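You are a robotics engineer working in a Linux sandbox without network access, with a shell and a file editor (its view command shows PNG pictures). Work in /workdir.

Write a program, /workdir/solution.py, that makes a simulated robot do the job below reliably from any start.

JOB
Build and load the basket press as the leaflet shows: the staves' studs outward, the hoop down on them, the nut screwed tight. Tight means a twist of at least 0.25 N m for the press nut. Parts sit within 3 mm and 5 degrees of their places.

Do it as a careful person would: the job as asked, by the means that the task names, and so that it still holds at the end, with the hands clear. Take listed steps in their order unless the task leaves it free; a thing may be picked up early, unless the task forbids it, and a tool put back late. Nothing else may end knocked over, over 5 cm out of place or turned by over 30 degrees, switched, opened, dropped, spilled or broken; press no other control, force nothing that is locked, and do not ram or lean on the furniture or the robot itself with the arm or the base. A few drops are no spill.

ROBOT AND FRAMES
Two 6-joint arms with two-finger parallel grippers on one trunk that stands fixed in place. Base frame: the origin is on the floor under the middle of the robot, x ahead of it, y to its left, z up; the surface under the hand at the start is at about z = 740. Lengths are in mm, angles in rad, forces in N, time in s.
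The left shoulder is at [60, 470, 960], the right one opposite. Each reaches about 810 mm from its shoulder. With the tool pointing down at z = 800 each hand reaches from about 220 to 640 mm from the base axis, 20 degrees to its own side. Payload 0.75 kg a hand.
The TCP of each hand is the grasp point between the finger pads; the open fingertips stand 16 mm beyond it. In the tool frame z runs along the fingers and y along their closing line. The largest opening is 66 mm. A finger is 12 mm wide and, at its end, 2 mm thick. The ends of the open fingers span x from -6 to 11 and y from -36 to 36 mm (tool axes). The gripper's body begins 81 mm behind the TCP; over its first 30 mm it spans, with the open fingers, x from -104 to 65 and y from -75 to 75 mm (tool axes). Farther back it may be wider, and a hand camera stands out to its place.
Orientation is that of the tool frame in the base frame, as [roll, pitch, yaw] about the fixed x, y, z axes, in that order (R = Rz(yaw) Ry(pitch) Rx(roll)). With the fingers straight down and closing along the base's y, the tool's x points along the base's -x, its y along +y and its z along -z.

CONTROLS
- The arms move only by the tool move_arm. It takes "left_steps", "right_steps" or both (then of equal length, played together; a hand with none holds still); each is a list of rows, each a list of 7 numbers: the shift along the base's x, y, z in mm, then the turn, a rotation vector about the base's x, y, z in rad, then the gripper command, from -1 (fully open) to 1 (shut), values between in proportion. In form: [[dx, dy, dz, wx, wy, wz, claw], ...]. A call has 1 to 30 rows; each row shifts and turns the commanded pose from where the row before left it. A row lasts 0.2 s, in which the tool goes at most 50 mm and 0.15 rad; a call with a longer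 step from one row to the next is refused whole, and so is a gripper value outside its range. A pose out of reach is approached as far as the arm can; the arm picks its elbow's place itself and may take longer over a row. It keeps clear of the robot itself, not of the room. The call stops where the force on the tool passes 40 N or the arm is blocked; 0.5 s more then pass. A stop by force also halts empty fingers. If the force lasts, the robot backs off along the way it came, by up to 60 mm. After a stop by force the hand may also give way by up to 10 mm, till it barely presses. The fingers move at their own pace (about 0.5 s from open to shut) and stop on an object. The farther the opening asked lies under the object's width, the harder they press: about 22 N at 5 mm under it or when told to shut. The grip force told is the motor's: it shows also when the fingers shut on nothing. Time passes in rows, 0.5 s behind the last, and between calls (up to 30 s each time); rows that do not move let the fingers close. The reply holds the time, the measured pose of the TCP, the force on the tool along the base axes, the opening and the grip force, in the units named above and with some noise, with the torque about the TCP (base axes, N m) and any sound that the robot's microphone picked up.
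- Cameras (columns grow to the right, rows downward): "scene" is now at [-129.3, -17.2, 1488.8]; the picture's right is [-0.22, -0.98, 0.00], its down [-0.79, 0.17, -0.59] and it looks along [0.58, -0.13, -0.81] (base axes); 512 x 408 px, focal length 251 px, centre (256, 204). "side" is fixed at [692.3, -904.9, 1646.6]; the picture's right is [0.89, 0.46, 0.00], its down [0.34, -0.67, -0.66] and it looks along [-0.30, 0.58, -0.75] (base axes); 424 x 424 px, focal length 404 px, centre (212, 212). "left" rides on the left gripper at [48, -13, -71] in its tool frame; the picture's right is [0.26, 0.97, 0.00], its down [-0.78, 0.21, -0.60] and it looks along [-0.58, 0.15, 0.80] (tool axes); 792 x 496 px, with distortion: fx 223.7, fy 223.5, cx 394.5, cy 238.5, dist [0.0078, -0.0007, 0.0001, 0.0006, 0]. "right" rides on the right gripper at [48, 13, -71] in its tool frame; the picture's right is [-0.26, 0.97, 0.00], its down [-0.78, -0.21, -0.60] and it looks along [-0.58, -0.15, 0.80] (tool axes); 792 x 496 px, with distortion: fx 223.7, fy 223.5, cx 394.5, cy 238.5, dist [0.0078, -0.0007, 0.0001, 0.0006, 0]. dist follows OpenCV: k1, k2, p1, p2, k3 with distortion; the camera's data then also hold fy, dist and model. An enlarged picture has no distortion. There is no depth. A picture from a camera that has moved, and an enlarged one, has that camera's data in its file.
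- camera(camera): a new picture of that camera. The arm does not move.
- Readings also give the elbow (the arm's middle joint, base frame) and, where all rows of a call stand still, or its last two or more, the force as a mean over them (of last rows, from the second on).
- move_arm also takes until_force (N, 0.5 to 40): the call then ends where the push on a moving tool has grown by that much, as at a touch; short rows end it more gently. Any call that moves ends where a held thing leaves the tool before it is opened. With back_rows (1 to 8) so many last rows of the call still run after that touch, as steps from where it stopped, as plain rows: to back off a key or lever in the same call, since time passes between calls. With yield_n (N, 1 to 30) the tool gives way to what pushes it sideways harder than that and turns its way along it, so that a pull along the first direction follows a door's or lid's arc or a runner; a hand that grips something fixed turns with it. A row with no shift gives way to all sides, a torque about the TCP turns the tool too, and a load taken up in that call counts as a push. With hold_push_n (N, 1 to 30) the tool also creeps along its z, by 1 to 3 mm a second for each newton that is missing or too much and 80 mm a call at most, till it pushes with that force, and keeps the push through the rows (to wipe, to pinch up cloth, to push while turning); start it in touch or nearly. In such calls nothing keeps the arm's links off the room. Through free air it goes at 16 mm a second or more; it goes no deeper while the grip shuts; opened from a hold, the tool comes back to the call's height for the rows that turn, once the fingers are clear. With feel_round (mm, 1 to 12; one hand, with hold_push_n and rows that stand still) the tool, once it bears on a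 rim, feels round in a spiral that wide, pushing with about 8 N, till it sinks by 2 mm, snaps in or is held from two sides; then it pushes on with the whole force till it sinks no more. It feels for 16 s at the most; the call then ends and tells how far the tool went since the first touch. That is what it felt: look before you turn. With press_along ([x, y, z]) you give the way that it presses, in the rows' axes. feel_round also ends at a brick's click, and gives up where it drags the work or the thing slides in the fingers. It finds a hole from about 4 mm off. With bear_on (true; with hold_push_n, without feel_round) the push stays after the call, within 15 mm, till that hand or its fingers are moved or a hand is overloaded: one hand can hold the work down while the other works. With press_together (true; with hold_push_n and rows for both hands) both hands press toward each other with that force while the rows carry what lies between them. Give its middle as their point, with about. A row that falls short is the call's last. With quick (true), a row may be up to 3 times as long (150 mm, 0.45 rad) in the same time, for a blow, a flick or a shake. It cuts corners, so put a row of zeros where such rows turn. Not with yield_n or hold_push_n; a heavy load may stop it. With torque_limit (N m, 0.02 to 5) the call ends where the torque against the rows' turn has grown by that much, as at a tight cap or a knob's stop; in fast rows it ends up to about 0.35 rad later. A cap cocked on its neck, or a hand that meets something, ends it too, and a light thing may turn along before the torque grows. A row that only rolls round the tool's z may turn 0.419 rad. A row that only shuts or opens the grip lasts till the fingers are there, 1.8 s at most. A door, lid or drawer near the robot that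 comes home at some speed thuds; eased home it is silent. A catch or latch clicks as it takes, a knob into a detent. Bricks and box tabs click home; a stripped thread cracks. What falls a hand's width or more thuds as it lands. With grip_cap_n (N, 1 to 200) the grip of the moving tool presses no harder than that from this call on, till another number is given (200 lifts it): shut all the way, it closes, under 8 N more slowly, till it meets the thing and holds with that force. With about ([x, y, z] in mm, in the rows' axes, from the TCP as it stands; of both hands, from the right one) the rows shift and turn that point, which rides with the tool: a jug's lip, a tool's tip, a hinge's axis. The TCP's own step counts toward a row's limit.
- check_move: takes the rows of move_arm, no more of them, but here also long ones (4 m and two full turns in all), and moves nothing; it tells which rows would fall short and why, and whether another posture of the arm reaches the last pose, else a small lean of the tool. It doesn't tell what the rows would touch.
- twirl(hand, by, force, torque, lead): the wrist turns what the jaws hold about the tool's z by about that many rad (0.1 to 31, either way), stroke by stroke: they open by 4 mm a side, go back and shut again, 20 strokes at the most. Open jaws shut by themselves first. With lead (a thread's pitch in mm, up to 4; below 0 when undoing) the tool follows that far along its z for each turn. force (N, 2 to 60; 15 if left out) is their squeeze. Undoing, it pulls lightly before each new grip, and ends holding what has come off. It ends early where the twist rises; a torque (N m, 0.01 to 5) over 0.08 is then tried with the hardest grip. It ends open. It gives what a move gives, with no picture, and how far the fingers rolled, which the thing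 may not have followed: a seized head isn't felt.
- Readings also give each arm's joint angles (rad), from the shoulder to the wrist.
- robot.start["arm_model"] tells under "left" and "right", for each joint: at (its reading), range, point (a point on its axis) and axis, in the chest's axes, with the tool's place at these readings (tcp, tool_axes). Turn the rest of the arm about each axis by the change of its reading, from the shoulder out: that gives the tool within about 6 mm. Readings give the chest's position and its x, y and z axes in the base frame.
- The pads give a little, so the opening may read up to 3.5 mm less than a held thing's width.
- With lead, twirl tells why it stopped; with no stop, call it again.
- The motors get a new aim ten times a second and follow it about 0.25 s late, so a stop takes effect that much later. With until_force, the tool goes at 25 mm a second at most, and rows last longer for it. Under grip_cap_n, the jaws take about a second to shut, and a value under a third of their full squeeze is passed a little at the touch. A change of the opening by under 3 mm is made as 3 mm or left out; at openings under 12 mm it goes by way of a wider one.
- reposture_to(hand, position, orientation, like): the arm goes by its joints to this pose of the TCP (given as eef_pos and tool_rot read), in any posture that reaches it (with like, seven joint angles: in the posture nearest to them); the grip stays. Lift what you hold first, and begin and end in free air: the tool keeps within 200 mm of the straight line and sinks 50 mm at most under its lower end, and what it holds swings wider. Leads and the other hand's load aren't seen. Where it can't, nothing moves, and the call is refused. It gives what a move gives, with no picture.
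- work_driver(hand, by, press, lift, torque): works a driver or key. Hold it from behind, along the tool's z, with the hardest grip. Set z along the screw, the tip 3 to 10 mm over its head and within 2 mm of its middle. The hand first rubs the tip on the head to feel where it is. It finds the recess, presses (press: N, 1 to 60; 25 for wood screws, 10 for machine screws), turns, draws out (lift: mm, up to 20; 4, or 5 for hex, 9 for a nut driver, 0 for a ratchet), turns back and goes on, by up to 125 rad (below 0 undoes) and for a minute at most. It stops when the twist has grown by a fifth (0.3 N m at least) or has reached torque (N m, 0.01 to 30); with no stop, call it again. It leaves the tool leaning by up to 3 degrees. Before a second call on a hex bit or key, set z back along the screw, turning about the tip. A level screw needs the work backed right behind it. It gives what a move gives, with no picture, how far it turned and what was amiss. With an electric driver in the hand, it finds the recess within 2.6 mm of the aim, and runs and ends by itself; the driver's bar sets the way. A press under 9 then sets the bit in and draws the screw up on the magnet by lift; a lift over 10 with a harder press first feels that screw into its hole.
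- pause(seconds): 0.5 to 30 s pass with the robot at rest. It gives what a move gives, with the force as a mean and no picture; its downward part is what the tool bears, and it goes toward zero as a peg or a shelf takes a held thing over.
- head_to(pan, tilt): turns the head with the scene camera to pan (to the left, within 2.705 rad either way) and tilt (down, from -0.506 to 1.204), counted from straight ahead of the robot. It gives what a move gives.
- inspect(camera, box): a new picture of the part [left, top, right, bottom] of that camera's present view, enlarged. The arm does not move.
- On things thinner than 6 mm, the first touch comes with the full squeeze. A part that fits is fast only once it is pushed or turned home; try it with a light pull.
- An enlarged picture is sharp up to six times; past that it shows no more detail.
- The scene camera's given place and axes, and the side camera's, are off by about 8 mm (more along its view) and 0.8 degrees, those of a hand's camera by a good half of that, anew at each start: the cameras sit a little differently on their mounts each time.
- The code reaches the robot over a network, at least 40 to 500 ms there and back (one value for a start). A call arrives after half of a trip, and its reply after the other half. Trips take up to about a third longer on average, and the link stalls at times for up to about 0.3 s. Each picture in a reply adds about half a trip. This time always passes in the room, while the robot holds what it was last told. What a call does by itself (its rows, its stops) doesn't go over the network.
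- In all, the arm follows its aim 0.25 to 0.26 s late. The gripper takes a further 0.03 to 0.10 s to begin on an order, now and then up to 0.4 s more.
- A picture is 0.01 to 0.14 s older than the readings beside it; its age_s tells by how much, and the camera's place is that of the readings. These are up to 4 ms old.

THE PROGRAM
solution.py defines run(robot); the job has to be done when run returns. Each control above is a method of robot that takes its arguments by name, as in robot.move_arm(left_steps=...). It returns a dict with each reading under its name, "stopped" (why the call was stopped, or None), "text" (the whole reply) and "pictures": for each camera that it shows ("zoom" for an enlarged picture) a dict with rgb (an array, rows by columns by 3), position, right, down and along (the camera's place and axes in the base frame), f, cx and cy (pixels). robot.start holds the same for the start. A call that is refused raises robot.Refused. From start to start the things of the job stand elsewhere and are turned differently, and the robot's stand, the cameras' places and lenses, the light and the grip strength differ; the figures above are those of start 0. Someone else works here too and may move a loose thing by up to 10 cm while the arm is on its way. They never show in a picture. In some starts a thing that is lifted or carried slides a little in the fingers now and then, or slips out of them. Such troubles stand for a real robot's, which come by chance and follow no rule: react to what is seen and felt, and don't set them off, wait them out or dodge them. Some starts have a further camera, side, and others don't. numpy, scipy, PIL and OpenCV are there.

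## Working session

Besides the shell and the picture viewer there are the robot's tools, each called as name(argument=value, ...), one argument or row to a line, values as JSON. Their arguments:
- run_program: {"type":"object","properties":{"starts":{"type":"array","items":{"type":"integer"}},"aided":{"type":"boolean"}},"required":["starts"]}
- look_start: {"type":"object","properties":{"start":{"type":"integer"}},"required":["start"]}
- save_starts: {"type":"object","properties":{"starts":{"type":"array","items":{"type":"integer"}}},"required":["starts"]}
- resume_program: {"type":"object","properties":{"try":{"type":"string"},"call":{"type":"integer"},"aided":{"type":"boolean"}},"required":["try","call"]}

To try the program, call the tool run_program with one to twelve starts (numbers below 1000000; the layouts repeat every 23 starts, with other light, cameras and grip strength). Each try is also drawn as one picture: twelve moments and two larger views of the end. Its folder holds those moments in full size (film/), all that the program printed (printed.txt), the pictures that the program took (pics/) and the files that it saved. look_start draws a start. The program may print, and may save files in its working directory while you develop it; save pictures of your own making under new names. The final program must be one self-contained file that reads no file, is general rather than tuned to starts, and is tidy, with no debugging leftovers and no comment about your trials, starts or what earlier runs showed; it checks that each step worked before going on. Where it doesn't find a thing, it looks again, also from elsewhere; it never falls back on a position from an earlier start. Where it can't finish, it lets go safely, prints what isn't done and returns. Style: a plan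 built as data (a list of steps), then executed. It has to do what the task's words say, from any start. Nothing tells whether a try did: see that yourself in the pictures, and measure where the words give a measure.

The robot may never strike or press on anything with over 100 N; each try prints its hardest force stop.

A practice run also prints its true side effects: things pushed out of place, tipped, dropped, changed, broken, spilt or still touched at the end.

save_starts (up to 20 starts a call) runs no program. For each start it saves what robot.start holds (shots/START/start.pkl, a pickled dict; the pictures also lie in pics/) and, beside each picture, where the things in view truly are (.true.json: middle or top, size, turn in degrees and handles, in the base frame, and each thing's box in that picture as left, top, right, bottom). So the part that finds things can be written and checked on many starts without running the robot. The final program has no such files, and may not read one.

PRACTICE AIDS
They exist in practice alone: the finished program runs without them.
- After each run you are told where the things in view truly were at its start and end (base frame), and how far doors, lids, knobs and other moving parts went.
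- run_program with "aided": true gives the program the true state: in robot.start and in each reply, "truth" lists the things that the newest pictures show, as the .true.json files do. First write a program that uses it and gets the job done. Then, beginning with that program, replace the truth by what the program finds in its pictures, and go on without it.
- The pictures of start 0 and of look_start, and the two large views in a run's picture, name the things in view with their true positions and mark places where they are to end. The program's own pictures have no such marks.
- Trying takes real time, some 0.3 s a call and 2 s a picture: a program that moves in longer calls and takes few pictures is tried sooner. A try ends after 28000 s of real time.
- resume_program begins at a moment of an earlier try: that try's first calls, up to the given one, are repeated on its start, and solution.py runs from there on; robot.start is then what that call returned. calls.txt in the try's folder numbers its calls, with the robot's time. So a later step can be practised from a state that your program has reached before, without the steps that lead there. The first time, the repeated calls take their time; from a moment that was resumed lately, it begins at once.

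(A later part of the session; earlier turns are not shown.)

```bash
cd /workdir; cat src/5_arms.py src/6_rig.py
```

```text
# ---------------------------------------------------------------- the robot's cameras and arms

WIDEST = 66.0
JOINT_LOW = np.array([-2.0, -1.6, 0.42, -2.2, 0.2, -3.0])
JOINT_HIGH = np.array([2.0, 1.205, 2.9, 2.2, 2.12, 3.0])
DECK = Bulk([cuboid(-240, 177, -608, 608, 770, 835)])
FINGER = Bulk([[(x, y, z) for x0, x1, y0, y1, z in ((-0.5, 10, 0, 2.2, 16), (-17, 21, 5.8, 26.5, -38))
                for x in (x0, x1) for y in (y0, y1)], cuboid(-23, 25, 6, 26.5, -82, -38)])
PALM = Bulk([cuboid(-36, 32, -75, 75, -112, -81), cuboid(-112, -55, -23, 23, -140, -92),
             cuboid(-60, 30, -28, 28, -228, -112)])
FOREARM = Bulk([cuboid(-32, 32, -48, 48, 140, 325), cuboid(-25, 25, -32, 32, -25, 140)])
UPPER_ARM = Bulk([cuboid(-22, 22, -40, 40, 0, 240), cuboid(-25, 85, -52, 52, 240, 330)])
SKIN = np.array([(x, y, z) for z in (16, 10, 3, -5, -13, -21, -29, -38, -48, -58, -70)
                 for x in np.linspace(np.interp(-z, (-16, 58), (-0.5, -23)), np.interp(-z, (-16, 50), (10, 24)), 5)
                 for y in (np.interp(-z, (-16, 58), (0, 7)), np.interp(-z, (-16, 38), (2.2, 26.5)))])
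HAND_BALLS = np.array([(x, y, -97, 17) for x in (-20, 16) for y in range(-60, 61, 15)]
                      + [(-82, 0, -116, 31), (-48, 0, -122, 18), (40, 0, -95, 14)]
                      + [(0, 0, z, 33) for z in (-130, -155, -180, -205)])
ARM_BALLS = np.array([(0, 0, z, 50 if z > 140 else 35) for z in range(20, 301, 28)])


def fingers(tool, opening, margin):
    return [(FINGER, tool @ np.diag([1.0, side, 1, 1]) @ shift(y=opening / 2), margin) for side in (1, -1)]


def camera_pose(picture):
    u, _, vt = np.linalg.svd(np.array([picture[key] for key in ("right", "down", "along")]).T)
    return pose(u @ vt, picture["position"])


def burden(q):
    """How heavily the arm's weight bears on each joint, about 1 at the most."""
    upper, fore, hand = np.moveaxis(np.sin(np.cumsum(q[..., [1, 2, 4]], -1) + (0.2, 0, 0)), -1, 0)
    return np.stack(np.broadcast_arrays(0, upper + 0.6 * fore, fore, 0, hand, 0), -1)


class Lag:
    """How far an arm's readings come to rest from their aim: a linear model that is learnt from its moves.

    Its unknowns are the aim's own error (shift and turn), a part that holds only nearby, and each
    joint's sag, friction, and friction under load.
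    """

    usual = np.array([(0, 0, 0, 0, 0, 0), (0, 0, 0, 0, 0, 0), (0, 19, 6, 0, 5, 0),
                      (2.2, 2.8, 4, 3.3, 3.5, 3.3), (0, 10, 3, 0, 0, 0)]).ravel() / 1000
    spread = np.array([(3000, 3000, 4000, 8, 8, 8), (1.5, 2, 2, 1.5, 2, 1), (0, 4, 3, 0, 4, 0),
                       (1, 2, 2, 1.5, 2, 1), (0, 3, 1, 0, 1, 0)]).ravel() / 1000
    scatter = np.array([1.5, 2.5, 3, 2.5, 3, 2.5]) / 1000

    def __init__(self, arm):
        self.arm, self.values, self.covariance = arm, self.usual.copy(), np.diag(self.spread ** 2)

    def terms(self, q, way):
        tool, steps = self.arm.chain(q)[2], np.eye(6) * 1e-4
        nudged = self.arm.unfold(np.vstack([twist(steps[:3]) @ tool, tool @ twist(steps[3:])]))
        slopes = (nudged - self.arm.unfold(tool)).T * 1e4
        return np.hstack([slopes, np.eye(6), *map(np.diag, (burden(q), -way * np.ones(6), -way * np.abs(burden(q))))])

    def at(self, q, way):
        """The lags at these readings, for joints that come rising (way 1) or falling (-1)."""
        return self.terms(q, way) @ self.values

    def forget(self, part, share):
        """Give up a share of what is known of six of the unknowns."""
        kept = np.where(np.arange(30) // 6 == part, np.sqrt(1 - share), 1)
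        self.values = self.usual + kept * (self.values - self.usual)
        self.covariance = np.outer(kept, kept) * self.covariance + np.diag((1 - kept ** 2) * self.spread ** 2)

    def learn(self, moved, most):
        """Note the lags after a move through free air, unless the tool ended over some mm from where it should."""
        arm, way = self.arm, np.sign(moved) * (np.abs(moved) > 0.004)
        self.forget(0, 0.002)
        self.forget(1, min(1, 0.03 + 2 * length(moved[:5])))
        terms = self.terms(arm.q, way)
        miss = arm.q - arm.aim - terms @ self.values
        if length((arm.tool(arm.q - miss * np.abs(way)) - arm.tool())[:3, 3]) < most:
            noise = np.diag(self.scatter ** 2 + (way == 0) * (self.at(arm.q, 1) - self.at(arm.q, 0)) ** 2)
            gain = np.linalg.solve(terms @ self.covariance @ terms.T + noise, terms @ self.covariance).T
            self.values, self.covariance = self.values + gain @ miss, self.covariance - gain @ terms @ self.covariance
            tool, error = arm.chain(arm.aim)[2], self.values[:6]
            arm.aim = arm.unfold(shift(*error[:3]) @ tool @ twist([0, 0, 0, *error[3:]]))
            self.values[:6] = 0


class Camera:
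    """A camera whose told place is off by errors that are estimated from pictures."""

    spread = np.array([8, 8, 12, 0.014, 0.014, 0.014])

    def __init__(self, name, start):
        self.name, picture = name, start["pictures"][name]
        self.told = camera_pose(picture)
        self.size = np.array(picture["rgb"].shape[1::-1])
        self.f, self.centre = picture["f"], np.array([picture["cx"], picture["cy"]])
        self.error = np.zeros(len(self.spread))

    def place(self, told, error):
        return told @ twist(error)

    def box(self, points, margin):
        """The part of the picture that shows the points with a margin in mm."""
        local = carry(inv(self.place(self.told, self.error)), points)
        depth = np.maximum(local[:, 2:], 20)
        low, high = (self.f * (local[:, :2] + side * margin) / depth + self.centre for side in (-1, 1))
        return np.clip(low.min(0), 0, self.size), np.clip(high.max(0), 0, self.size)


class Arm(Camera):
    """An arm with its hand camera. Its errors: base twist, joint offsets, sag, and the camera's mount."""

    spread = np.array([5, 5, 4, 0.003, 0.003, 0.003] + [0.03] * 6 + [0.006] * 3 + [3, 3, 3, 0.007, 0.007, 0.007])

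    def __init__(self, name, start):
        super().__init__(name, start)
        self.side = 1 if name == "left" else -1
        self.shoulder = shift(60, 470 * self.side, 960)
        self.mount = np.eye(4)
        self.read(start)
        self.mount = inv(self.told) @ camera_pose(start["pictures"][name])
        self.read(start)
        self.lag = Lag(self)
        self.aim, self.opening = self.q - self.lag.at(self.q, 0), WIDEST
        self.load, self.tried = None, []
        self.home = shift(260, 400 if name == "left" else -520, 1120) @ DOWN

    def read(self, reply):
        tool = pose(Rotation.from_euler("xyz", reply[self.name + "_tool_rot"]).as_matrix(),
                    reply[self.name + "_eef_pos"])
        self.q, self.told = self.unfold(tool), tool @ self.mount
        self.width, self.force = reply[self.name + "_gripper_width"], np.array(reply[self.name + "_ft_force"])
        self.torque = reply[self.name + "_ft_torque"][2]

    def chain(self, q):
        """The frames of upper arm, forearm and tool for joint angles, without errors."""
        q = np.moveaxis(q, -1, 0)
        upper = self.shoulder @ turn("z", q[0]) @ turn("y", q[1])
        fore = upper @ shift(59.55, 0, 300) @ turn("y", q[2]) @ turn("z", q[3])
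        return upper, fore, fore @ shift(z=300) @ turn("y", q[4]) @ turn("z", q[5]) @ shift(z=199.8)

    def unfold(self, tool):
        """The joint angles for tool poses, without errors; the elbow is straight if they are too far."""
        wrist = tool[..., :3, 3] - 199.8 * tool[..., :3, 2] - self.shoulder[:3, 3]
        upper, crank = np.hypot(59.55, 300), np.arctan2(59.55, 300)
        bend = np.arccos(np.clip((length(wrist) ** 2 - upper ** 2 - 300 ** 2) / (600 * upper), -1, 1))
        q1 = np.arctan2(wrist[..., 1], wrist[..., 0])
        q2 = (np.arctan2(length(wrist[..., :2]), wrist[..., 2]) - crank
              - np.arctan2(300 * np.sin(bend), upper + 300 * np.cos(bend)))
        rest = inv(turn("z", q1) @ turn("y", q2 + bend + crank)) @ tool
        return np.stack([q1, q2, bend + crank, np.arctan2(rest[..., 1, 2], rest[..., 0, 2]),
                         np.arccos(np.clip(rest[..., 2, 2], -1, 1)),
                         np.arctan2(rest[..., 2, 1], -rest[..., 2, 0])], -1)

    @staticmethod
    def offsets(q, error):
        """How far the joints truly stand from their readings."""
        return error[6:12] + burden(q) * (0, error[12], error[13], 0, error[14], 0)

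    def links(self, q, error=None):
        error = self.error if error is None else error
        base = self.shoulder @ twist(error[:6]) @ inv(self.shoulder)
        return [base @ frame for frame in self.chain(q + self.offsets(q, error))]

    def tool(self, q=None):
        """Where the tool truly is at these readings, or now."""
        return self.links(self.q if q is None else q)[2]

    def solve(self, tool):
        """The readings at which the tool truly has these poses."""
        q = self.unfold(self.shoulder @ inv(self.shoulder @ twist(self.error[:6])) @ tool)
        return q - self.offsets(q - self.error[6:12], self.error)

    def lens(self):
        """The hand camera's true pose in the tool frame."""
        return twist(self.error[15:]) @ self.mount

    def place(self, told, error):
        return self.links(self.unfold(told @ inv(self.mount)), error)[2] @ twist(error[15:]) @ self.mount

    def screens(self, margin):
        """The parts of this arm, as things that hide what lies behind them."""
        upper, fore, tool = self.links(self.q)
        return fingers(tool, self.width, margin) + [(PALM, tool, margin), (FOREARM, fore, margin + 5),
                                                    (UPPER_ARM, upper, margin + 5)]

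    def hand(self):
        """Balls (x, y, z, radius in the tool frame) that stand for the hand's body and its camera."""
        return np.vstack([HAND_BALLS, (*carry(self.lens(), (0, 0, -8)), 15)])

    def balls(self, q, opening):
        """Balls that stand for the hand and forearm: their middles for each row of readings, and radii."""
        _, fore, tool = self.links(q)
        skin, hand = SKIN + (0, opening / 2, 0), self.hand()
        middles = [carry(tool, skin), carry(tool, skin * (1, -1, 1)), carry(tool, hand[:, :3]),
                   carry(fore, ARM_BALLS[:, :3])]
        return np.concatenate(middles, 1), np.r_[np.zeros(2 * len(SKIN)), hand[:, 3], ARM_BALLS[:, 3]]

    def aim_for(self, q):
        """The aim that should bring the readings to q; a joint that is about there keeps the lag it has."""
        way = q - self.q
        kept = np.clip(self.q - self.aim, self.lag.at(self.q, 1), self.lag.at(self.q, -1))
        return q - kept - np.clip(np.abs(way) / 0.003, 0, 1) * (self.lag.at(q, np.sign(way)) - kept)


def within_reach(q):
    """How far (rad) the joints are from their limits; negative if they are past them."""
    return np.minimum(q - JOINT_LOW, JOINT_HIGH - q).min(-1)


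Sighting = namedtuple("Sighting", "camera told mark seen weights")


class Calibration:
    """Estimates the cameras' and arms' errors, and where the fixed things are, from sightings of those."""

    def __init__(self, cameras):
        self.cameras, self.marks, self.sightings = cameras, {}, []

    def add(self, camera, told, view, mark, fit):
        seen = inv(view.camera) @ fit.motion @ self.marks[mark]
        lever = np.array([untwist(inv(seen) @ twist(step) @ seen) for step in np.diag([0.4] * 3 + [0.0015] * 3)])
        covariance = 2 * fit.covariance + lever.T @ lever + np.diag([0.1] * 3 + [0.002] * 3) ** 2
        self.sightings.append(Sighting(camera, told, mark, seen, np.linalg.inv(np.linalg.cholesky(covariance))))

    def adjust(self):
        spread = np.concatenate([camera.spread for camera in self.cameras] + [(200, 200, 1)] * len(self.marks))
        cuts = np.cumsum([len(camera.spread) for camera in self.cameras])
        groups = [[np.array(column) for column in zip(*[(s.told, list(self.marks).index(s.mark), inv(s.seen), s.weights)
                                                        for s in self.sightings if s.camera is camera])]
                  for camera in self.cameras]

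        def unpack(x):
            *errors, moves = np.split(x * spread, cuts)
            dx, dy, spin = moves.reshape(-1, 3).T
            return errors, np.array(list(self.marks.values())) @ shift(dx, dy) @ turn("z", spin)

        def misses(x):
            errors, marks = unpack(x)
            found = [x]
            for camera, error, group in zip(self.cameras, errors, groups):
                if group:
                    told, mark, unseen, weights = group
                    found.append((weights @ untwist(unseen @ inv(camera.place(told, error)) @ marks[mark])[..., None]))
            return np.concatenate(found, axis=None)

        first = np.concatenate([camera.error for camera in self.cameras] + [np.zeros(3 * len(self.marks))]) / spread
        best = least_squares(misses, first, loss="soft_l1", f_scale=1.5, ftol=1e-4, max_nfev=25)
        errors, marks = unpack(best.x)
        for camera, error in zip(self.cameras, errors):
            camera.error = error
        self.marks = dict(zip(self.marks, marks))
        self.residual = best.fun[len(spread):].reshape(-1, 6)


class Trouble(Exception):
    """A step did not go as planned."""


class Rig:
    """The robot: its moves, in calibrated terms, and its pictures."""

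    def __init__(self, robot):
        self.robot = robot
        self.scene = Camera("scene", robot.start)
        self.right, self.left = self.arms = [Arm(name, robot.start) for name in ("right", "left")]
        self.calibration = Calibration([self.scene, *self.arms])

    def play(self, arm, aims, opening=None, **options):
        """Send a list of joint aims as rows; tells why the arm was stopped, if it was."""
        arm.opening = arm.opening if opening is None else min(opening, WIDEST)
        first = untwist(inv(arm.chain(arm.aim)[2]) @ arm.chain(aims[0])[2])
        aims = [*np.linspace(arm.aim, aims[0], 2 + int(max(length(first[:3]) / 30, length(first[3:]) / 0.13))), *aims[1:]]
        tools = arm.chain(np.array(aims))[2]
        rows = np.c_[np.diff(tools[:, :3, 3], axis=0), untwist(tools[1:] @ inv(tools[:-1]))[:, 3:],
                     np.full(len(aims) - 1, 1 - 2 * arm.opening / WIDEST)]
        for first in range(0, len(rows), 30):
            reply = self.robot.move_arm(**{arm.name + "_steps": rows[first:first + 30].tolist()}, **options)
            arm.read(reply)
            if reply["stopped"]:
                arm.aim = arm.q
                arm.lag.forget(0, 0.5)
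                return reply["stopped"]
        arm.aim = aims[-1]
        return None

    def sweep(self, arm, stops, opening=None):
        """Go by the joints through a list of readings, easing into each."""
        aims, before = [arm.aim], arm.q
        for q in stops:
            goal = q - arm.lag.at(q, np.sign(q - before))
            tools = arm.chain(np.linspace(aims[-1], goal, 9))[2]
            steps = untwist(inv(tools[:-1]) @ tools[1:])
            count = int(12 * max(length(steps[:, :3]).max() / 42, length(steps[:, 3:]).max() / 0.135)) + 2
            ease = np.arange(1, count + 1)[:, None] / count
            aims += list(aims[-1] + (goal - aims[-1]) * ease ** 2 * (3 - 2 * ease))
            way, before = q - before, q
        stopped = self.play(arm, aims[1:] + aims[-1:], opening)
        if stopped:
            raise Trouble(f"the {arm.name} arm was stopped on its way: {stopped}")
        arm.lag.learn(way, 60)

    def glide(self, arm, tool, step=8.0, free=True, opening=None, **options):
        """Move the tool in a straight line; free tells that it is to touch nothing."""
        start, before = arm.tool(), arm.q
        whole = untwist(inv(start) @ tool)
        count = int(max(length(whole[:3]) / step, length(whole[3:]) / (0.012 * step))) + 1
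        path = arm.solve(start @ twist(whole * np.arange(1, count + 1)[:, None] / count))
        aims = path + arm.aim_for(path[-1]) - path[-1]
        stopped = self.play(arm, [*aims, aims[-1]], opening, **options)
        if free and not stopped:
            arm.lag.learn(path[-1] - before, 6)
        return stopped

    def settle(self, arm, tool, point, sideways, upright=2.0, step=8.0):
        """Bring a point of the tool to within some mm of where it is in that pose; tells if it got there."""
        for left in range(5, -1, -1):
            miss = carry(arm.tool(), point) - carry(tool, point)
            if length(miss[:2]) < sideways and abs(miss[2]) < upright:
                return True
            if left:
                self.glide(arm, tool, step)
        return False

    def lower(self, arm, tool, stage=6):
        """Go down to a pose in stages of some mm, till the hand is there or is held up."""
        for height in [*np.arange(arm.tool()[2, 3] - tool[2, 3] - stage, 0, -stage), -2]:
            goal = shift(z=height) @ tool
            if self.glide(arm, goal, step=3, free=False) or arm.tool()[2, 3] > goal[2, 3] + 1.5 + stage / 2:
                return

    def relax(self, arm):
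        """Stop pressing on what the hand touches."""
        self.play(arm, [arm.q - arm.lag.at(arm.q, 0)])

    def grip(self, arm, opening):
        self.play(arm, [arm.aim], opening)

    def shoot(self, camera, low, high):
        """An enlarged picture of a box in a camera's view."""
        zoom = np.clip((camera.size / np.maximum(high - low, 1)).min(), 1, 6)
        half = camera.size / zoom / 2
        middle = np.clip((low + high) / 2, half, camera.size - half)
        box = np.r_[middle - half, middle + half].round().astype(int).tolist()
        picture = self.robot.inspect(camera=camera.name, box=box)["pictures"]["zoom"]
        camera.told = camera_pose(picture)
        screens = [(DECK, SAME, 3)]
        for arm in self.arms:
            screens += arm.screens(1.5)[:2] if arm is camera else arm.screens(6)
        return View(picture["rgb"], picture["f"], (picture["cx"] - 0.5, picture["cy"] - 0.5),
                    camera.place(camera.told, camera.error), screens)

    def look(self, camera, points, margin=12):
        return self.shoot(camera, *camera.box(points, margin))

    def mosaic(self, camera, low, zoom, columns, rows):
        """A view that is joined from enlarged tiles."""
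        tile = camera.size / zoom
        tiles = [[self.shoot(camera, low + tile * (i, j), low + tile * (i + 1, j + 1)) for i in range(columns)]
                 for j in range(rows)]
        first = tiles[0][0]
        return View(np.vstack([np.hstack([view.rgb for view in row]) for row in tiles]),
                    first.f, first.centre, first.camera, first.screens)

    def panorama(self):
        """The whole bench as the head camera sees it."""
        low, high = self.scene.box(cuboid(170, 800, -850, 520, BENCH, BENCH + 110), 0)
        tile = self.scene.size / 4
        counts = np.ceil((high - low) / tile).astype(int)
        low = np.clip((low + high - counts * tile) / 2, 0, self.scene.size - counts * tile).round()
        return self.mosaic(self.scene, low, 4, *counts)
```

```bash
cd /workdir; cat src/8_survey.py src/4_find.py
```

```text
# ---------------------------------------------------------------- what stands where

STOCK = [kind for kind in KINDS for _ in KINDS[kind].seats]
UNSEEN = Bulk([cuboid(170, 900, -900, 600, BENCH, BENCH + SPINDLE)])  # where things may stand before they are found
SIGHTINGS = [("right", "press", 7), ("right", "rack", 3), ("left", "press", 4), ("left", "rack", 5)]
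OUTLOOKS = [("right", 280, -480, 0, 0), ("right", 480, -360, 0.25, 0), ("right", 280, -160, 0, 0),
            ("right", 380, -140, 0, PI), ("right", 520, -200, 0.25, PI),
            ("left", 280, 250, 0, 0), ("left", 480, 160, 0.25, 0), ("left", 420, 180, 0, PI)]


class Survey(Rig):
    """The robot with its knowledge of the bench."""

    def __init__(self, robot):
        super().__init__(robot)
        self.things, self.scenery, self.bench = [], [], None
        self.headings = cycle((PI / 2, -PI / 2, 0.5, -0.5))

    @property
    def press(self):
        return self.calibration.marks["press"]

    def fixtures(self):
        return [(SHAPES[name], where) for name, where in self.calibration.marks.items()] + self.scenery

    def obstacles(self, *without):
        bodies = [thing.body() for thing in self.things if thing not in without] + self.fixtures()
        return [(shape.bulk, where) for shape, where in bodies] + [(DECK, SAME)] + [(UNSEEN, SAME)] * (not self.bench)

    def assembly(self, *without):
        """The press with the parts that are in it."""
        return [(SHAPES["press"], self.press)] + [thing.body() for thing in self.things
                                                  if thing.seat is not None and thing not in without]

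    def screens(self, thing):
        """All that may hide a thing."""
        return [(*body, 0.5) for body in self.assembly(thing)] + [
            (*other.body(), 1.5) for other in self.things if other.seat is None and other is not thing]

    def travel(self, arm, tool, opening=None):
        """Take an arm to a pose through free air, with the other one out of its way."""
        for mover in sorted(self.arms, key=lambda a: a is arm):
            goal = mover.solve(tool if mover is arm else mover.home)
            if np.abs(goal - mover.q).max() > (0.01 if mover is arm else 0.1):
                load = [mover.load.thing] if mover.load else []
                width = opening if mover is arm and opening else mover.width
                stops = route(mover, mover.q, goal, width, self.obstacles(*load), mover.load)
                if stops is None:
                    raise Trouble(f"the {mover.name} arm finds no free way")
                self.sweep(mover, stops, opening if mover is arm else None)

    def park(self):
        self.travel(self.right, self.right.home)

    def find_fixtures(self):
        """Find the press and the rack with the head camera, which is turned for a second and a third look."""
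        self.park()
        for pan in (None, 0.15, -0.3):
            if pan:
                self.robot.head_to(pan=pan, tilt=0.9)
                self.scene.told = camera_pose(self.robot.camera(camera="scene")["pictures"]["scene"])
            evidence = Evidence([self.panorama()], [], -120)
            finds = [evidence.seek(name, 6)[0] for name in ("press", "rack")]
            if min(find.score for find in finds) > 0.3:
                self.calibration.marks = {find.kind: levelled(find.where, BENCH) for find in finds}
                return
        raise Trouble("the press and the rack are not both in sight")

    def sighting(self, camera, mark, spread):
        """Add a look at the press or the rack to the calibration; gives the view in that thing's frame, or None."""
        shape, where = SHAPES[mark], self.calibration.marks[mark]
        view = self.look(camera, carry(where, shape.corners), 1.6 * spread)
        fit = hunt(view, [(shape, where)], where, (spread,) * 3 + (spread / 300,) * 3)
        if fit.share < 0.4 or fit.count < 100:
            return None
        self.calibration.add(camera, camera.told, view, mark, fit)
        self.calibration.adjust()
        return View(view.rgb, view.f, view.centre, inv(fit.motion @ where) @ view.camera)

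    def calibrate(self):
        """Learn where the cameras and hands truly are, from many sides of the press and the rack."""
        for mark in self.calibration.marks:
            self.sighting(self.scene, mark, 8)
        taken, views = {arm: [arm.q] for arm in self.arms}, {"press": [], "rack": []}
        for name, mark, count in SIGHTINGS:
            arm = getattr(self, name)
            target = carry(self.calibration.marks[mark], SHAPES[mark].middle * 0.7)
            for q in viewpoints(arm, target, taken[arm], count):
                self.travel(arm, arm.tool(q))
                view = self.sighting(arm, mark, 18 if len(taken[arm]) < 4 else 8)
                if view:
                    taken[arm].append(q)
                    views[mark].append(view)
        if min(len(stops) for stops in taken.values()) < 6 or np.median(np.abs(self.calibration.residual)) > 1.5:
            raise Trouble("the cameras do not agree on where the press is")
        self.calibration.marks["press"] = self.press @ facing(views["press"], Thing("press", SAME), [])

    def overviews(self, heading):
        """Wide views from high over the bench with both hand cameras, turned by a heading."""
        views = []
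        for name, x, y, lean, yaw in OUTLOOKS:
            arm = getattr(self, name)
            tool = shift(x, y, BENCH + 350) @ turn("y", -lean) @ turn("z", yaw + heading - 0.27 * arm.side) @ DOWN
            if within_reach(arm.solve(tool)) > 0:
                self.travel(arm, tool, 14)
                views.append(self.mosaic(arm, np.zeros(2), 2, 2, 1))
        return views

    def take_stock(self):
        """Find all the parts that are not in the press; while some are missing, look from other sides."""
        seated = [thing for thing in self.things if thing.seat is not None]
        wanted = list(STOCK)
        for thing in seated:
            wanted.remove(thing.kind)
        self.park()
        views = [self.panorama()]
        if not self.scenery:
            leaflet = Evidence(views, self.fixtures(), self.press[1, 3]).leaflet()
            self.scenery = [(SHAPES["leaflet"], leaflet.where)] * int(leaflet.score > 0.3)
        known = self.fixtures() + [thing.body() for thing in seated]
        hints = [(thing.kind, thing.where) for thing in self.things if thing.seat is None]
        hints += [(kind, self.press @ seat) for kind in wanted[:1] for seat in KINDS[kind].seats if self.bench]
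        for again in range(3):
            views = views[:1] + views[1:][-8:] + self.overviews(next(self.headings) if again else 0)
            loose, missing = inventory(views, known, wanted, self.press[1, 3], hints)
            if not missing:
                break
        self.things = seated + loose
        if not self.bench:
            corners = [carry(where, shape.corners) for shape, where in self.fixtures()[:2] + [t.body() for t in loose]]
            self.bench = Bulk([prism(np.vstack(corners)[:, :2], BENCH - 100, BENCH + 100)])


# ---------------------------------------------------------------- finding things on the bench

CELL = 2.5                                         # the grid on which things are sought
LYING = (3, 3, 2.5, 0.005, 0.005, 0.12)            # how far from a place on the grid a thing may lie
LEANING = (3, 3, 3, 0.14, 0.14, 0.14)              # the same for one that is not flat on the bench
BEARINGS = unit(np.array([b for b in product(range(-2, 3), repeat=3) if b > (0, 0, 0) and np.gcd.reduce(b) == 1]))
TUMBLES = pose(Rotation.from_quat(np.random.default_rng(0).normal(size=(3500, 4))).as_matrix())
Find = namedtuple("Find", "score kind where")


class Thing:
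    def __init__(self, kind, where):
        self.kind, self.shape, self.where = kind, SHAPES[kind], where
        self.seat, self.moves = None, 0

    def body(self):
        return self.shape, self.where

    def corners(self):
        return carry(self.where, self.shape.corners)

    def frame(self):
        return pose(at=carry(self.where, self.shape.middle))

    def upright(self):
        return self.where[2, 2] > 0.995


class Evidence:
    """For each place over the bench, how well the views agree that an edge runs there."""

    def __init__(self, views, bodies, middle):
        self.sharp, self.views = views, [view.reduced(2) for view in views]
        self.maps = [np.int8(np.round(120 * edge_maps(view, 1.0))) for view in self.views]
        self.screens, self.layers = [(shape.bulk, where, 2) for shape, where in bodies], {}
        self.grid = np.dstack(np.mgrid[150:825:CELL, -615:615:CELL]).astype(np.float32) + np.float32((0, middle))
        self.coarse = self.grid[3::6, 3::6].reshape(-1, 2)
        wood = prism(np.mgrid[200:620:12, -620:320:12].reshape(2, -1).T, BENCH)
        self.wood = [np.median(np.vstack([self.tints(view, wood), (0.4, 0)]), 0) for view in self.views]

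    def tints(self, view, points):
        """The tints at those of the points that a view shows."""
        pixels = view.project(points)
        return sample(view.colour, pixels[None])[0, view.shows(pixels) & view.clear(points, self.screens), 1:]

    def fine(self, values):
        return values.reshape(len(self.grid) // 6, -1).repeat(6, 0).repeat(6, 1)

    def agreement(self, pictures, height, bearings):
        """The mean of the views' maps over the grid at a height, for edges with each of some bearings."""
        points, coarse = np.dstack([self.grid, np.full_like(self.grid[..., 0], height)]), prism(self.coarse, height)
        totals, count = np.zeros((len(bearings), *self.grid.shape[:2]), np.int16), 0.7
        for view, maps in zip(self.views, pictures):
            pixels = view.project(points).round().astype(np.int32)
            seen = view.shows(pixels, 1) & self.fine(view.clear(coarse, self.screens))
            pixels, count = seen * (pixels[..., 1] * view.size[0] + pixels[..., 0]), count + seen
            for total, along in zip(totals, bearings):
                way = view.project(coarse + along) - view.project(coarse)
                total += seen * maps.ravel()[pixels + maps[0].size * self.fine(direction(way[:, ::-1] * (1, -1)))]
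        return totals / np.float32(count)

    def volume(self, kind):
        """On a grid of twice the cell that also runs upward: a kind's edges of each bearing, and its inside (0 to 5)."""
        masks = [np.int8([cv2.dilate(np.uint8(tinted(kind, view.colour[..., 1:] - wood)), None)] * 8)
                 for view, wood in zip(self.views, self.wood)]
        slabs = []
        for height in BENCH + np.arange(0, 220, 2 * CELL):
            inside = self.agreement(masks, height, BEARINGS[:1])[0] ** 3
            layers = [*self.agreement(self.maps, height, BEARINGS) * cv2.dilate(inside, None) / 3, 6 * inside]
            slabs.append(np.uint8([np.clip(cv2.pyrDown(layer) + 0.5, 0, 5) for layer in layers]))
        return np.stack(slabs, 1)

    def peaks(self, shape, rest, count):
        """The likeliest poses of a shape that lies on the bench in a given way."""
        eyes = carry(inv(rest), 500 * lathe((0.7, 1), sides=8))
        seen = np.bincount(np.concatenate([shape.edges(eye) for eye in eyes]), minlength=len(shape.points))
        index = np.searchsorted(np.cumsum(seen), np.linspace(1, seen.sum(), 90))
        reach = length(carry(rest, shape.corners)[:, :2]).max()
        poses = turn("z", np.linspace(0, 2 * PI, 4 * round(max(9, reach / 5)), endpoint=False)) @ rest
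        stamps = [list(map(stamp, carry(placed, shape.points[index]), shape.along[index] @ placed[:3, :3].T))
                  for placed in poses]
        wanted = {layer for row in stamps for layer, _ in row} - set(self.layers)
        for height in {height for height, _ in wanted}:
            bearings = [along for level, along in wanted if level == height]
            for along, layer in zip(bearings, self.agreement(self.maps, height, bearings)):
                self.layers[height, along] = np.pad(np.int8(np.round(layer)), 100)
        rows, columns = self.grid.shape[:2]
        scores = np.zeros((len(poses), rows, columns), np.int16)
        for score, row in zip(scores, stamps):
            for layer, (i, j) in row:
                score += self.layers[layer][i:i + rows, j:j + columns]
        best = scores.max(0)
        cells = np.argwhere((best >= cv2.dilate(best, np.ones((9, 9)))) & (best > 0))
        return [shift(*self.grid[i, j], BENCH) @ poses[np.argmax(scores[:, i, j])]
                for i, j in cells[np.argsort(-best[tuple(cells.T)])[:count]]]

    def tumbled(self, kind, count):
        """Like peaks, for a part that may lean on other things or lie on them."""
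        shape, volume, ranked = SHAPES[kind], self.volume(kind), []
        flat, size = volume.reshape(len(volume), -1), volume.shape[1:]
        for placed in [*TUMBLES, *(turn("z", k * PI / 20) @ rest for rest in KINDS[kind].rests for k in range(40))]:
            placed = shift(*-carry(placed, shape.corners).min(0)) @ placed
            upper = np.flatnonzero(np.maximum(shape.n1 @ placed[2, :3], shape.n2 @ placed[2, :3]) > 0.1)
            index = upper[np.linspace(0, len(upper) - 1, 40).astype(int)]
            x, y, z = np.round(carry(placed, [*shape.points[index], *shape.inside[:10]]) / (2 * CELL)).astype(int).T
            layers = [*np.abs(shape.along[index] @ (BEARINGS @ placed[:3, :3]).T).argmax(1), *[-1] * 10]
            starts = np.ravel_multi_index((z, x, y), size)
            score = np.zeros(flat.shape[1] - starts.max(), np.uint8)
            for layer, start in zip(layers, starts):
                score += flat[layer, start:start + len(score)]
            z, x, y = np.unravel_index(np.argmax(score), size)
            ranked.append((-int(score.max()), shift(*self.grid[2 * x, 2 * y], BENCH + 2 * CELL * z) @ placed))
        poses = np.array([where for _, where in sorted(ranked, key=lambda entry: entry[0])[:600]])
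        middles = carry(poses, shape.middle[None])
        return poses[np.tril(length(middles - middles[:, 0]) < 25).sum(1) <= 6][:count]

    def weigh(self, kind, where, spread=LYING):
        """Fit a thing from about its pose, and score it by its edges and its tint."""
        shape = SHAPES[kind]
        fit = align(self.sharp, [(shape, where)], pose(at=carry(where, shape.middle)), spread, self.screens, (6, 3), 20)
        where = fit.motion @ where
        seen = np.vstack([self.tints(view, carry(where, shape.inside)) - wood for view, wood in zip(self.views, self.wood)])
        alike = tinted(kind, seen).sum() / (len(seen) + 1)
        return Find(fit.share * fit.count / (fit.count + 25) * min(1, 0.25 + alike), kind, where)

    def seek(self, kind, count, effort=1):
        """Scored poses, the best first, of a thing that stands (effort 1), lies flat (2) or lies anyhow (3)."""
        finds = [self.weigh(kind, where) for rest in (KINDS[kind].rests if effort > 1 else [SAME])
                 for where in self.peaks(SHAPES[kind], rest, count)]
        for where in self.tumbled(kind, 4 * count) if effort > 2 else ():
            find = self.weigh(kind, where, LEANING)
            finds.append(Find(0.93 * find.score, kind, right_way_up(kind, find.where)))
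        return sorted(finds, key=lambda find: -find.score)

    def leaflet(self):
        """The pose at which the leaflet's lower outline has most paper inside it and least outside."""
        view, sheet = self.views[0], turn("y", LEAFLET_LEAN)
        shade = np.median(view.colour[..., 0])
        paper = np.clip((self.wood[0][0] - view.colour[..., 1]) / 0.2, 0, 1) * (view.colour[..., 0] > shade - 0.2)
        paper = cv2.GaussianBlur(paper.astype(np.float32), (0, 0), 2.5)
        inner, outer = (carry(sheet, [(0, y, gap) for y in range(-200, 201, 25)]
                              + [(0, side * (212.5 - gap), z) for side in (-1, 1) for z in range(12, 110, 12)])
                        for gap in (10, -10))
        places, best = pose(at=prism(self.grid[::2, ::2].reshape(-1, 2), BENCH)), Find(0, "leaflet", SAME)
        for yaw in np.arange(-0.6, 0.6, 0.03):
            poses = places @ turn("z", yaw)
            score = sum(sign * sample(paper, view.project(carry(poses, points)).reshape(len(self.grid) // 2, -1, 2))
                        for sign, points in ((1, inner), (-1, outer))).reshape(len(poses), -1).mean(1)
            if score.max() > best.score:
                best = Find(score.max(), "leaflet", poses[np.argmax(score)])
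        return best


def tinted(kind, tints):
    """Which tints, counted from the bench's, are those of a kind of thing."""
    own = np.array(TINTS[kind])
    return ((tints - 0.4 * own) @ (own * (1, 6)) > 0) & (tints[..., 0] * own[0] > -0.03)


def stamp(point, along):
    """The layer (height, bearing) that is nearest to a point of an edge, and the point's cell in that layer."""
    level = abs(along[2]) < 0.3
    height = 4 * round(point[2] / 4) if level else 20 * round(point[2] / 20)
    heading = np.round(np.arctan2(along[1], along[0]) * 8 / PI) % 8 * PI / 8
    bearing = (np.cos(heading), np.sin(heading), 0) if level else np.round(2.4 * along * np.sign(along[2])) + 0.0
    cell = 100 + np.round((point + along * (height - point[2]) * along[2])[:2] / CELL).astype(int)
    return (BENCH + height, tuple(bearing)), cell


def apart(shape, a, b):
    """How far the farthest corner of a shape moves from one pose to another."""
    return length(carry(a, shape.corners) - carry(b, shape.corners)).max()


def rest_of(kind, where):
    """The way of lying on the bench that is nearest to a part's pose."""
    return max(KINDS[kind].rests, key=lambda rest: rest[2, :3] @ where[2, :3])


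def at_rest(kind, where):
    rest = rest_of(kind, where)
    return levelled(where @ inv(rest), BENCH) @ rest


def right_way_up(kind, where):
    """The most upright pose in which a part looks as it does in this one; flat on the bench if it nearly is."""
    middle, ends = shift(*SHAPES[kind].middle), KINDS[kind].ends
    poses = where @ middle @ turn("y", np.arange(ends) * 2 * PI / ends) @ inv(middle)
    where = poses[np.argmax(poses[:, 2, 2])]
    return at_rest(kind, where) if apart(SHAPES[kind], where, at_rest(kind, where)) < 5 else where


def overlap(a, b):
    """Whether two bodies (shape, pose) reach well into each other."""
    return any(first.distance(carry(inv(here) @ there, points)).min() < -depth
               for (first, here), (second, there) in ((a, b), (b, a))
               for points, depth in ((second.inside, 2), (second.points, 3.5)))


def facing(views, thing, screens, doubt=0):
    """A thing's pose, turned if the views show its stud, lugs, wings or rib elsewhere by more than some doubt."""
    if thing.kind not in TELLTALES:
        return thing.where
    feature, remainder, turns = TELLTALES[thing.kind]
    poses = [where for where in thing.where @ turns if where[2, 2] * thing.where[2, 2] > -0.5]
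    evidence = doubt * np.eye(len(poses))[0]
    for (k, where), view in product(enumerate(poses), views):
        _, pixels, normals = sight(view, feature, where, [(remainder, where, -0.15), *screens])
        if len(pixels):
            offset, strength = crossings(view, pixels, normals, 3)
            evidence[k] += ((strength * np.exp(-0.5 * (offset / 1.3) ** 2)).max(1) - 0.3).sum()
    return poses[np.argmax(evidence)]


def registered(view, bodies):
    """A view with its camera moved by the little that lays known bodies on their edges."""
    fit = align([view], [body for body in bodies if body[0] is not SHAPES["leaflet"]], view.camera,
                (2, 2, 2, 0.003, 0.003, 0.003), spans=(8, 4), starts=24)
    moved = copy(view)
    moved.camera = inv(fit.motion) @ view.camera if fit.share > 0.4 else view.camera
    return moved


def inventory(views, known, wanted, middle, hints=()):
    """Things of the wanted kinds beside the known bodies: on the bench about a y, or at hints (kind, pose)."""
    found, missing = [], list(wanted)
    for least, effort in ((0.55, 0), (0.55, 1), (0.53, 2), (0.37, 3))[not hints:]:
        bodies = known + [(SHAPES[find.kind], find.where) for find in found]
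        views = [registered(view, bodies) for view in views]
        evidence = Evidence(views, bodies, middle)
        finds = [find for kind in set(missing) if effort for find in evidence.seek(kind, missing.count(kind) + 4, effort)]
        finds += [evidence.weigh(kind, where) for kind, where in hints if kind in missing]
        del evidence
        for find in sorted(finds, key=lambda find: -find.score):
            body = (SHAPES[find.kind], find.where)
            if find.score > least and find.kind in missing and not any(overlap(body, other) for other in bodies):
                found.append(find)
                bodies.append(body)
                missing.remove(find.kind)
        if not missing:
            break
    things = [Thing(find.kind, find.where) for find in found]
    views = [registered(view, bodies) for view in views]
    for thing in things:
        screens = [(*other.body(), 1.5) for other in things if other is not thing]
        screens += [(shape.bulk, where, 2) for shape, where in known]
        for _ in range(2):
            thing.where = align(views, [thing.body()], thing.frame(), LYING, screens, (4, 3), 20).motion @ thing.where
            thing.where = facing(views, thing, screens)
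    return things, missing
```

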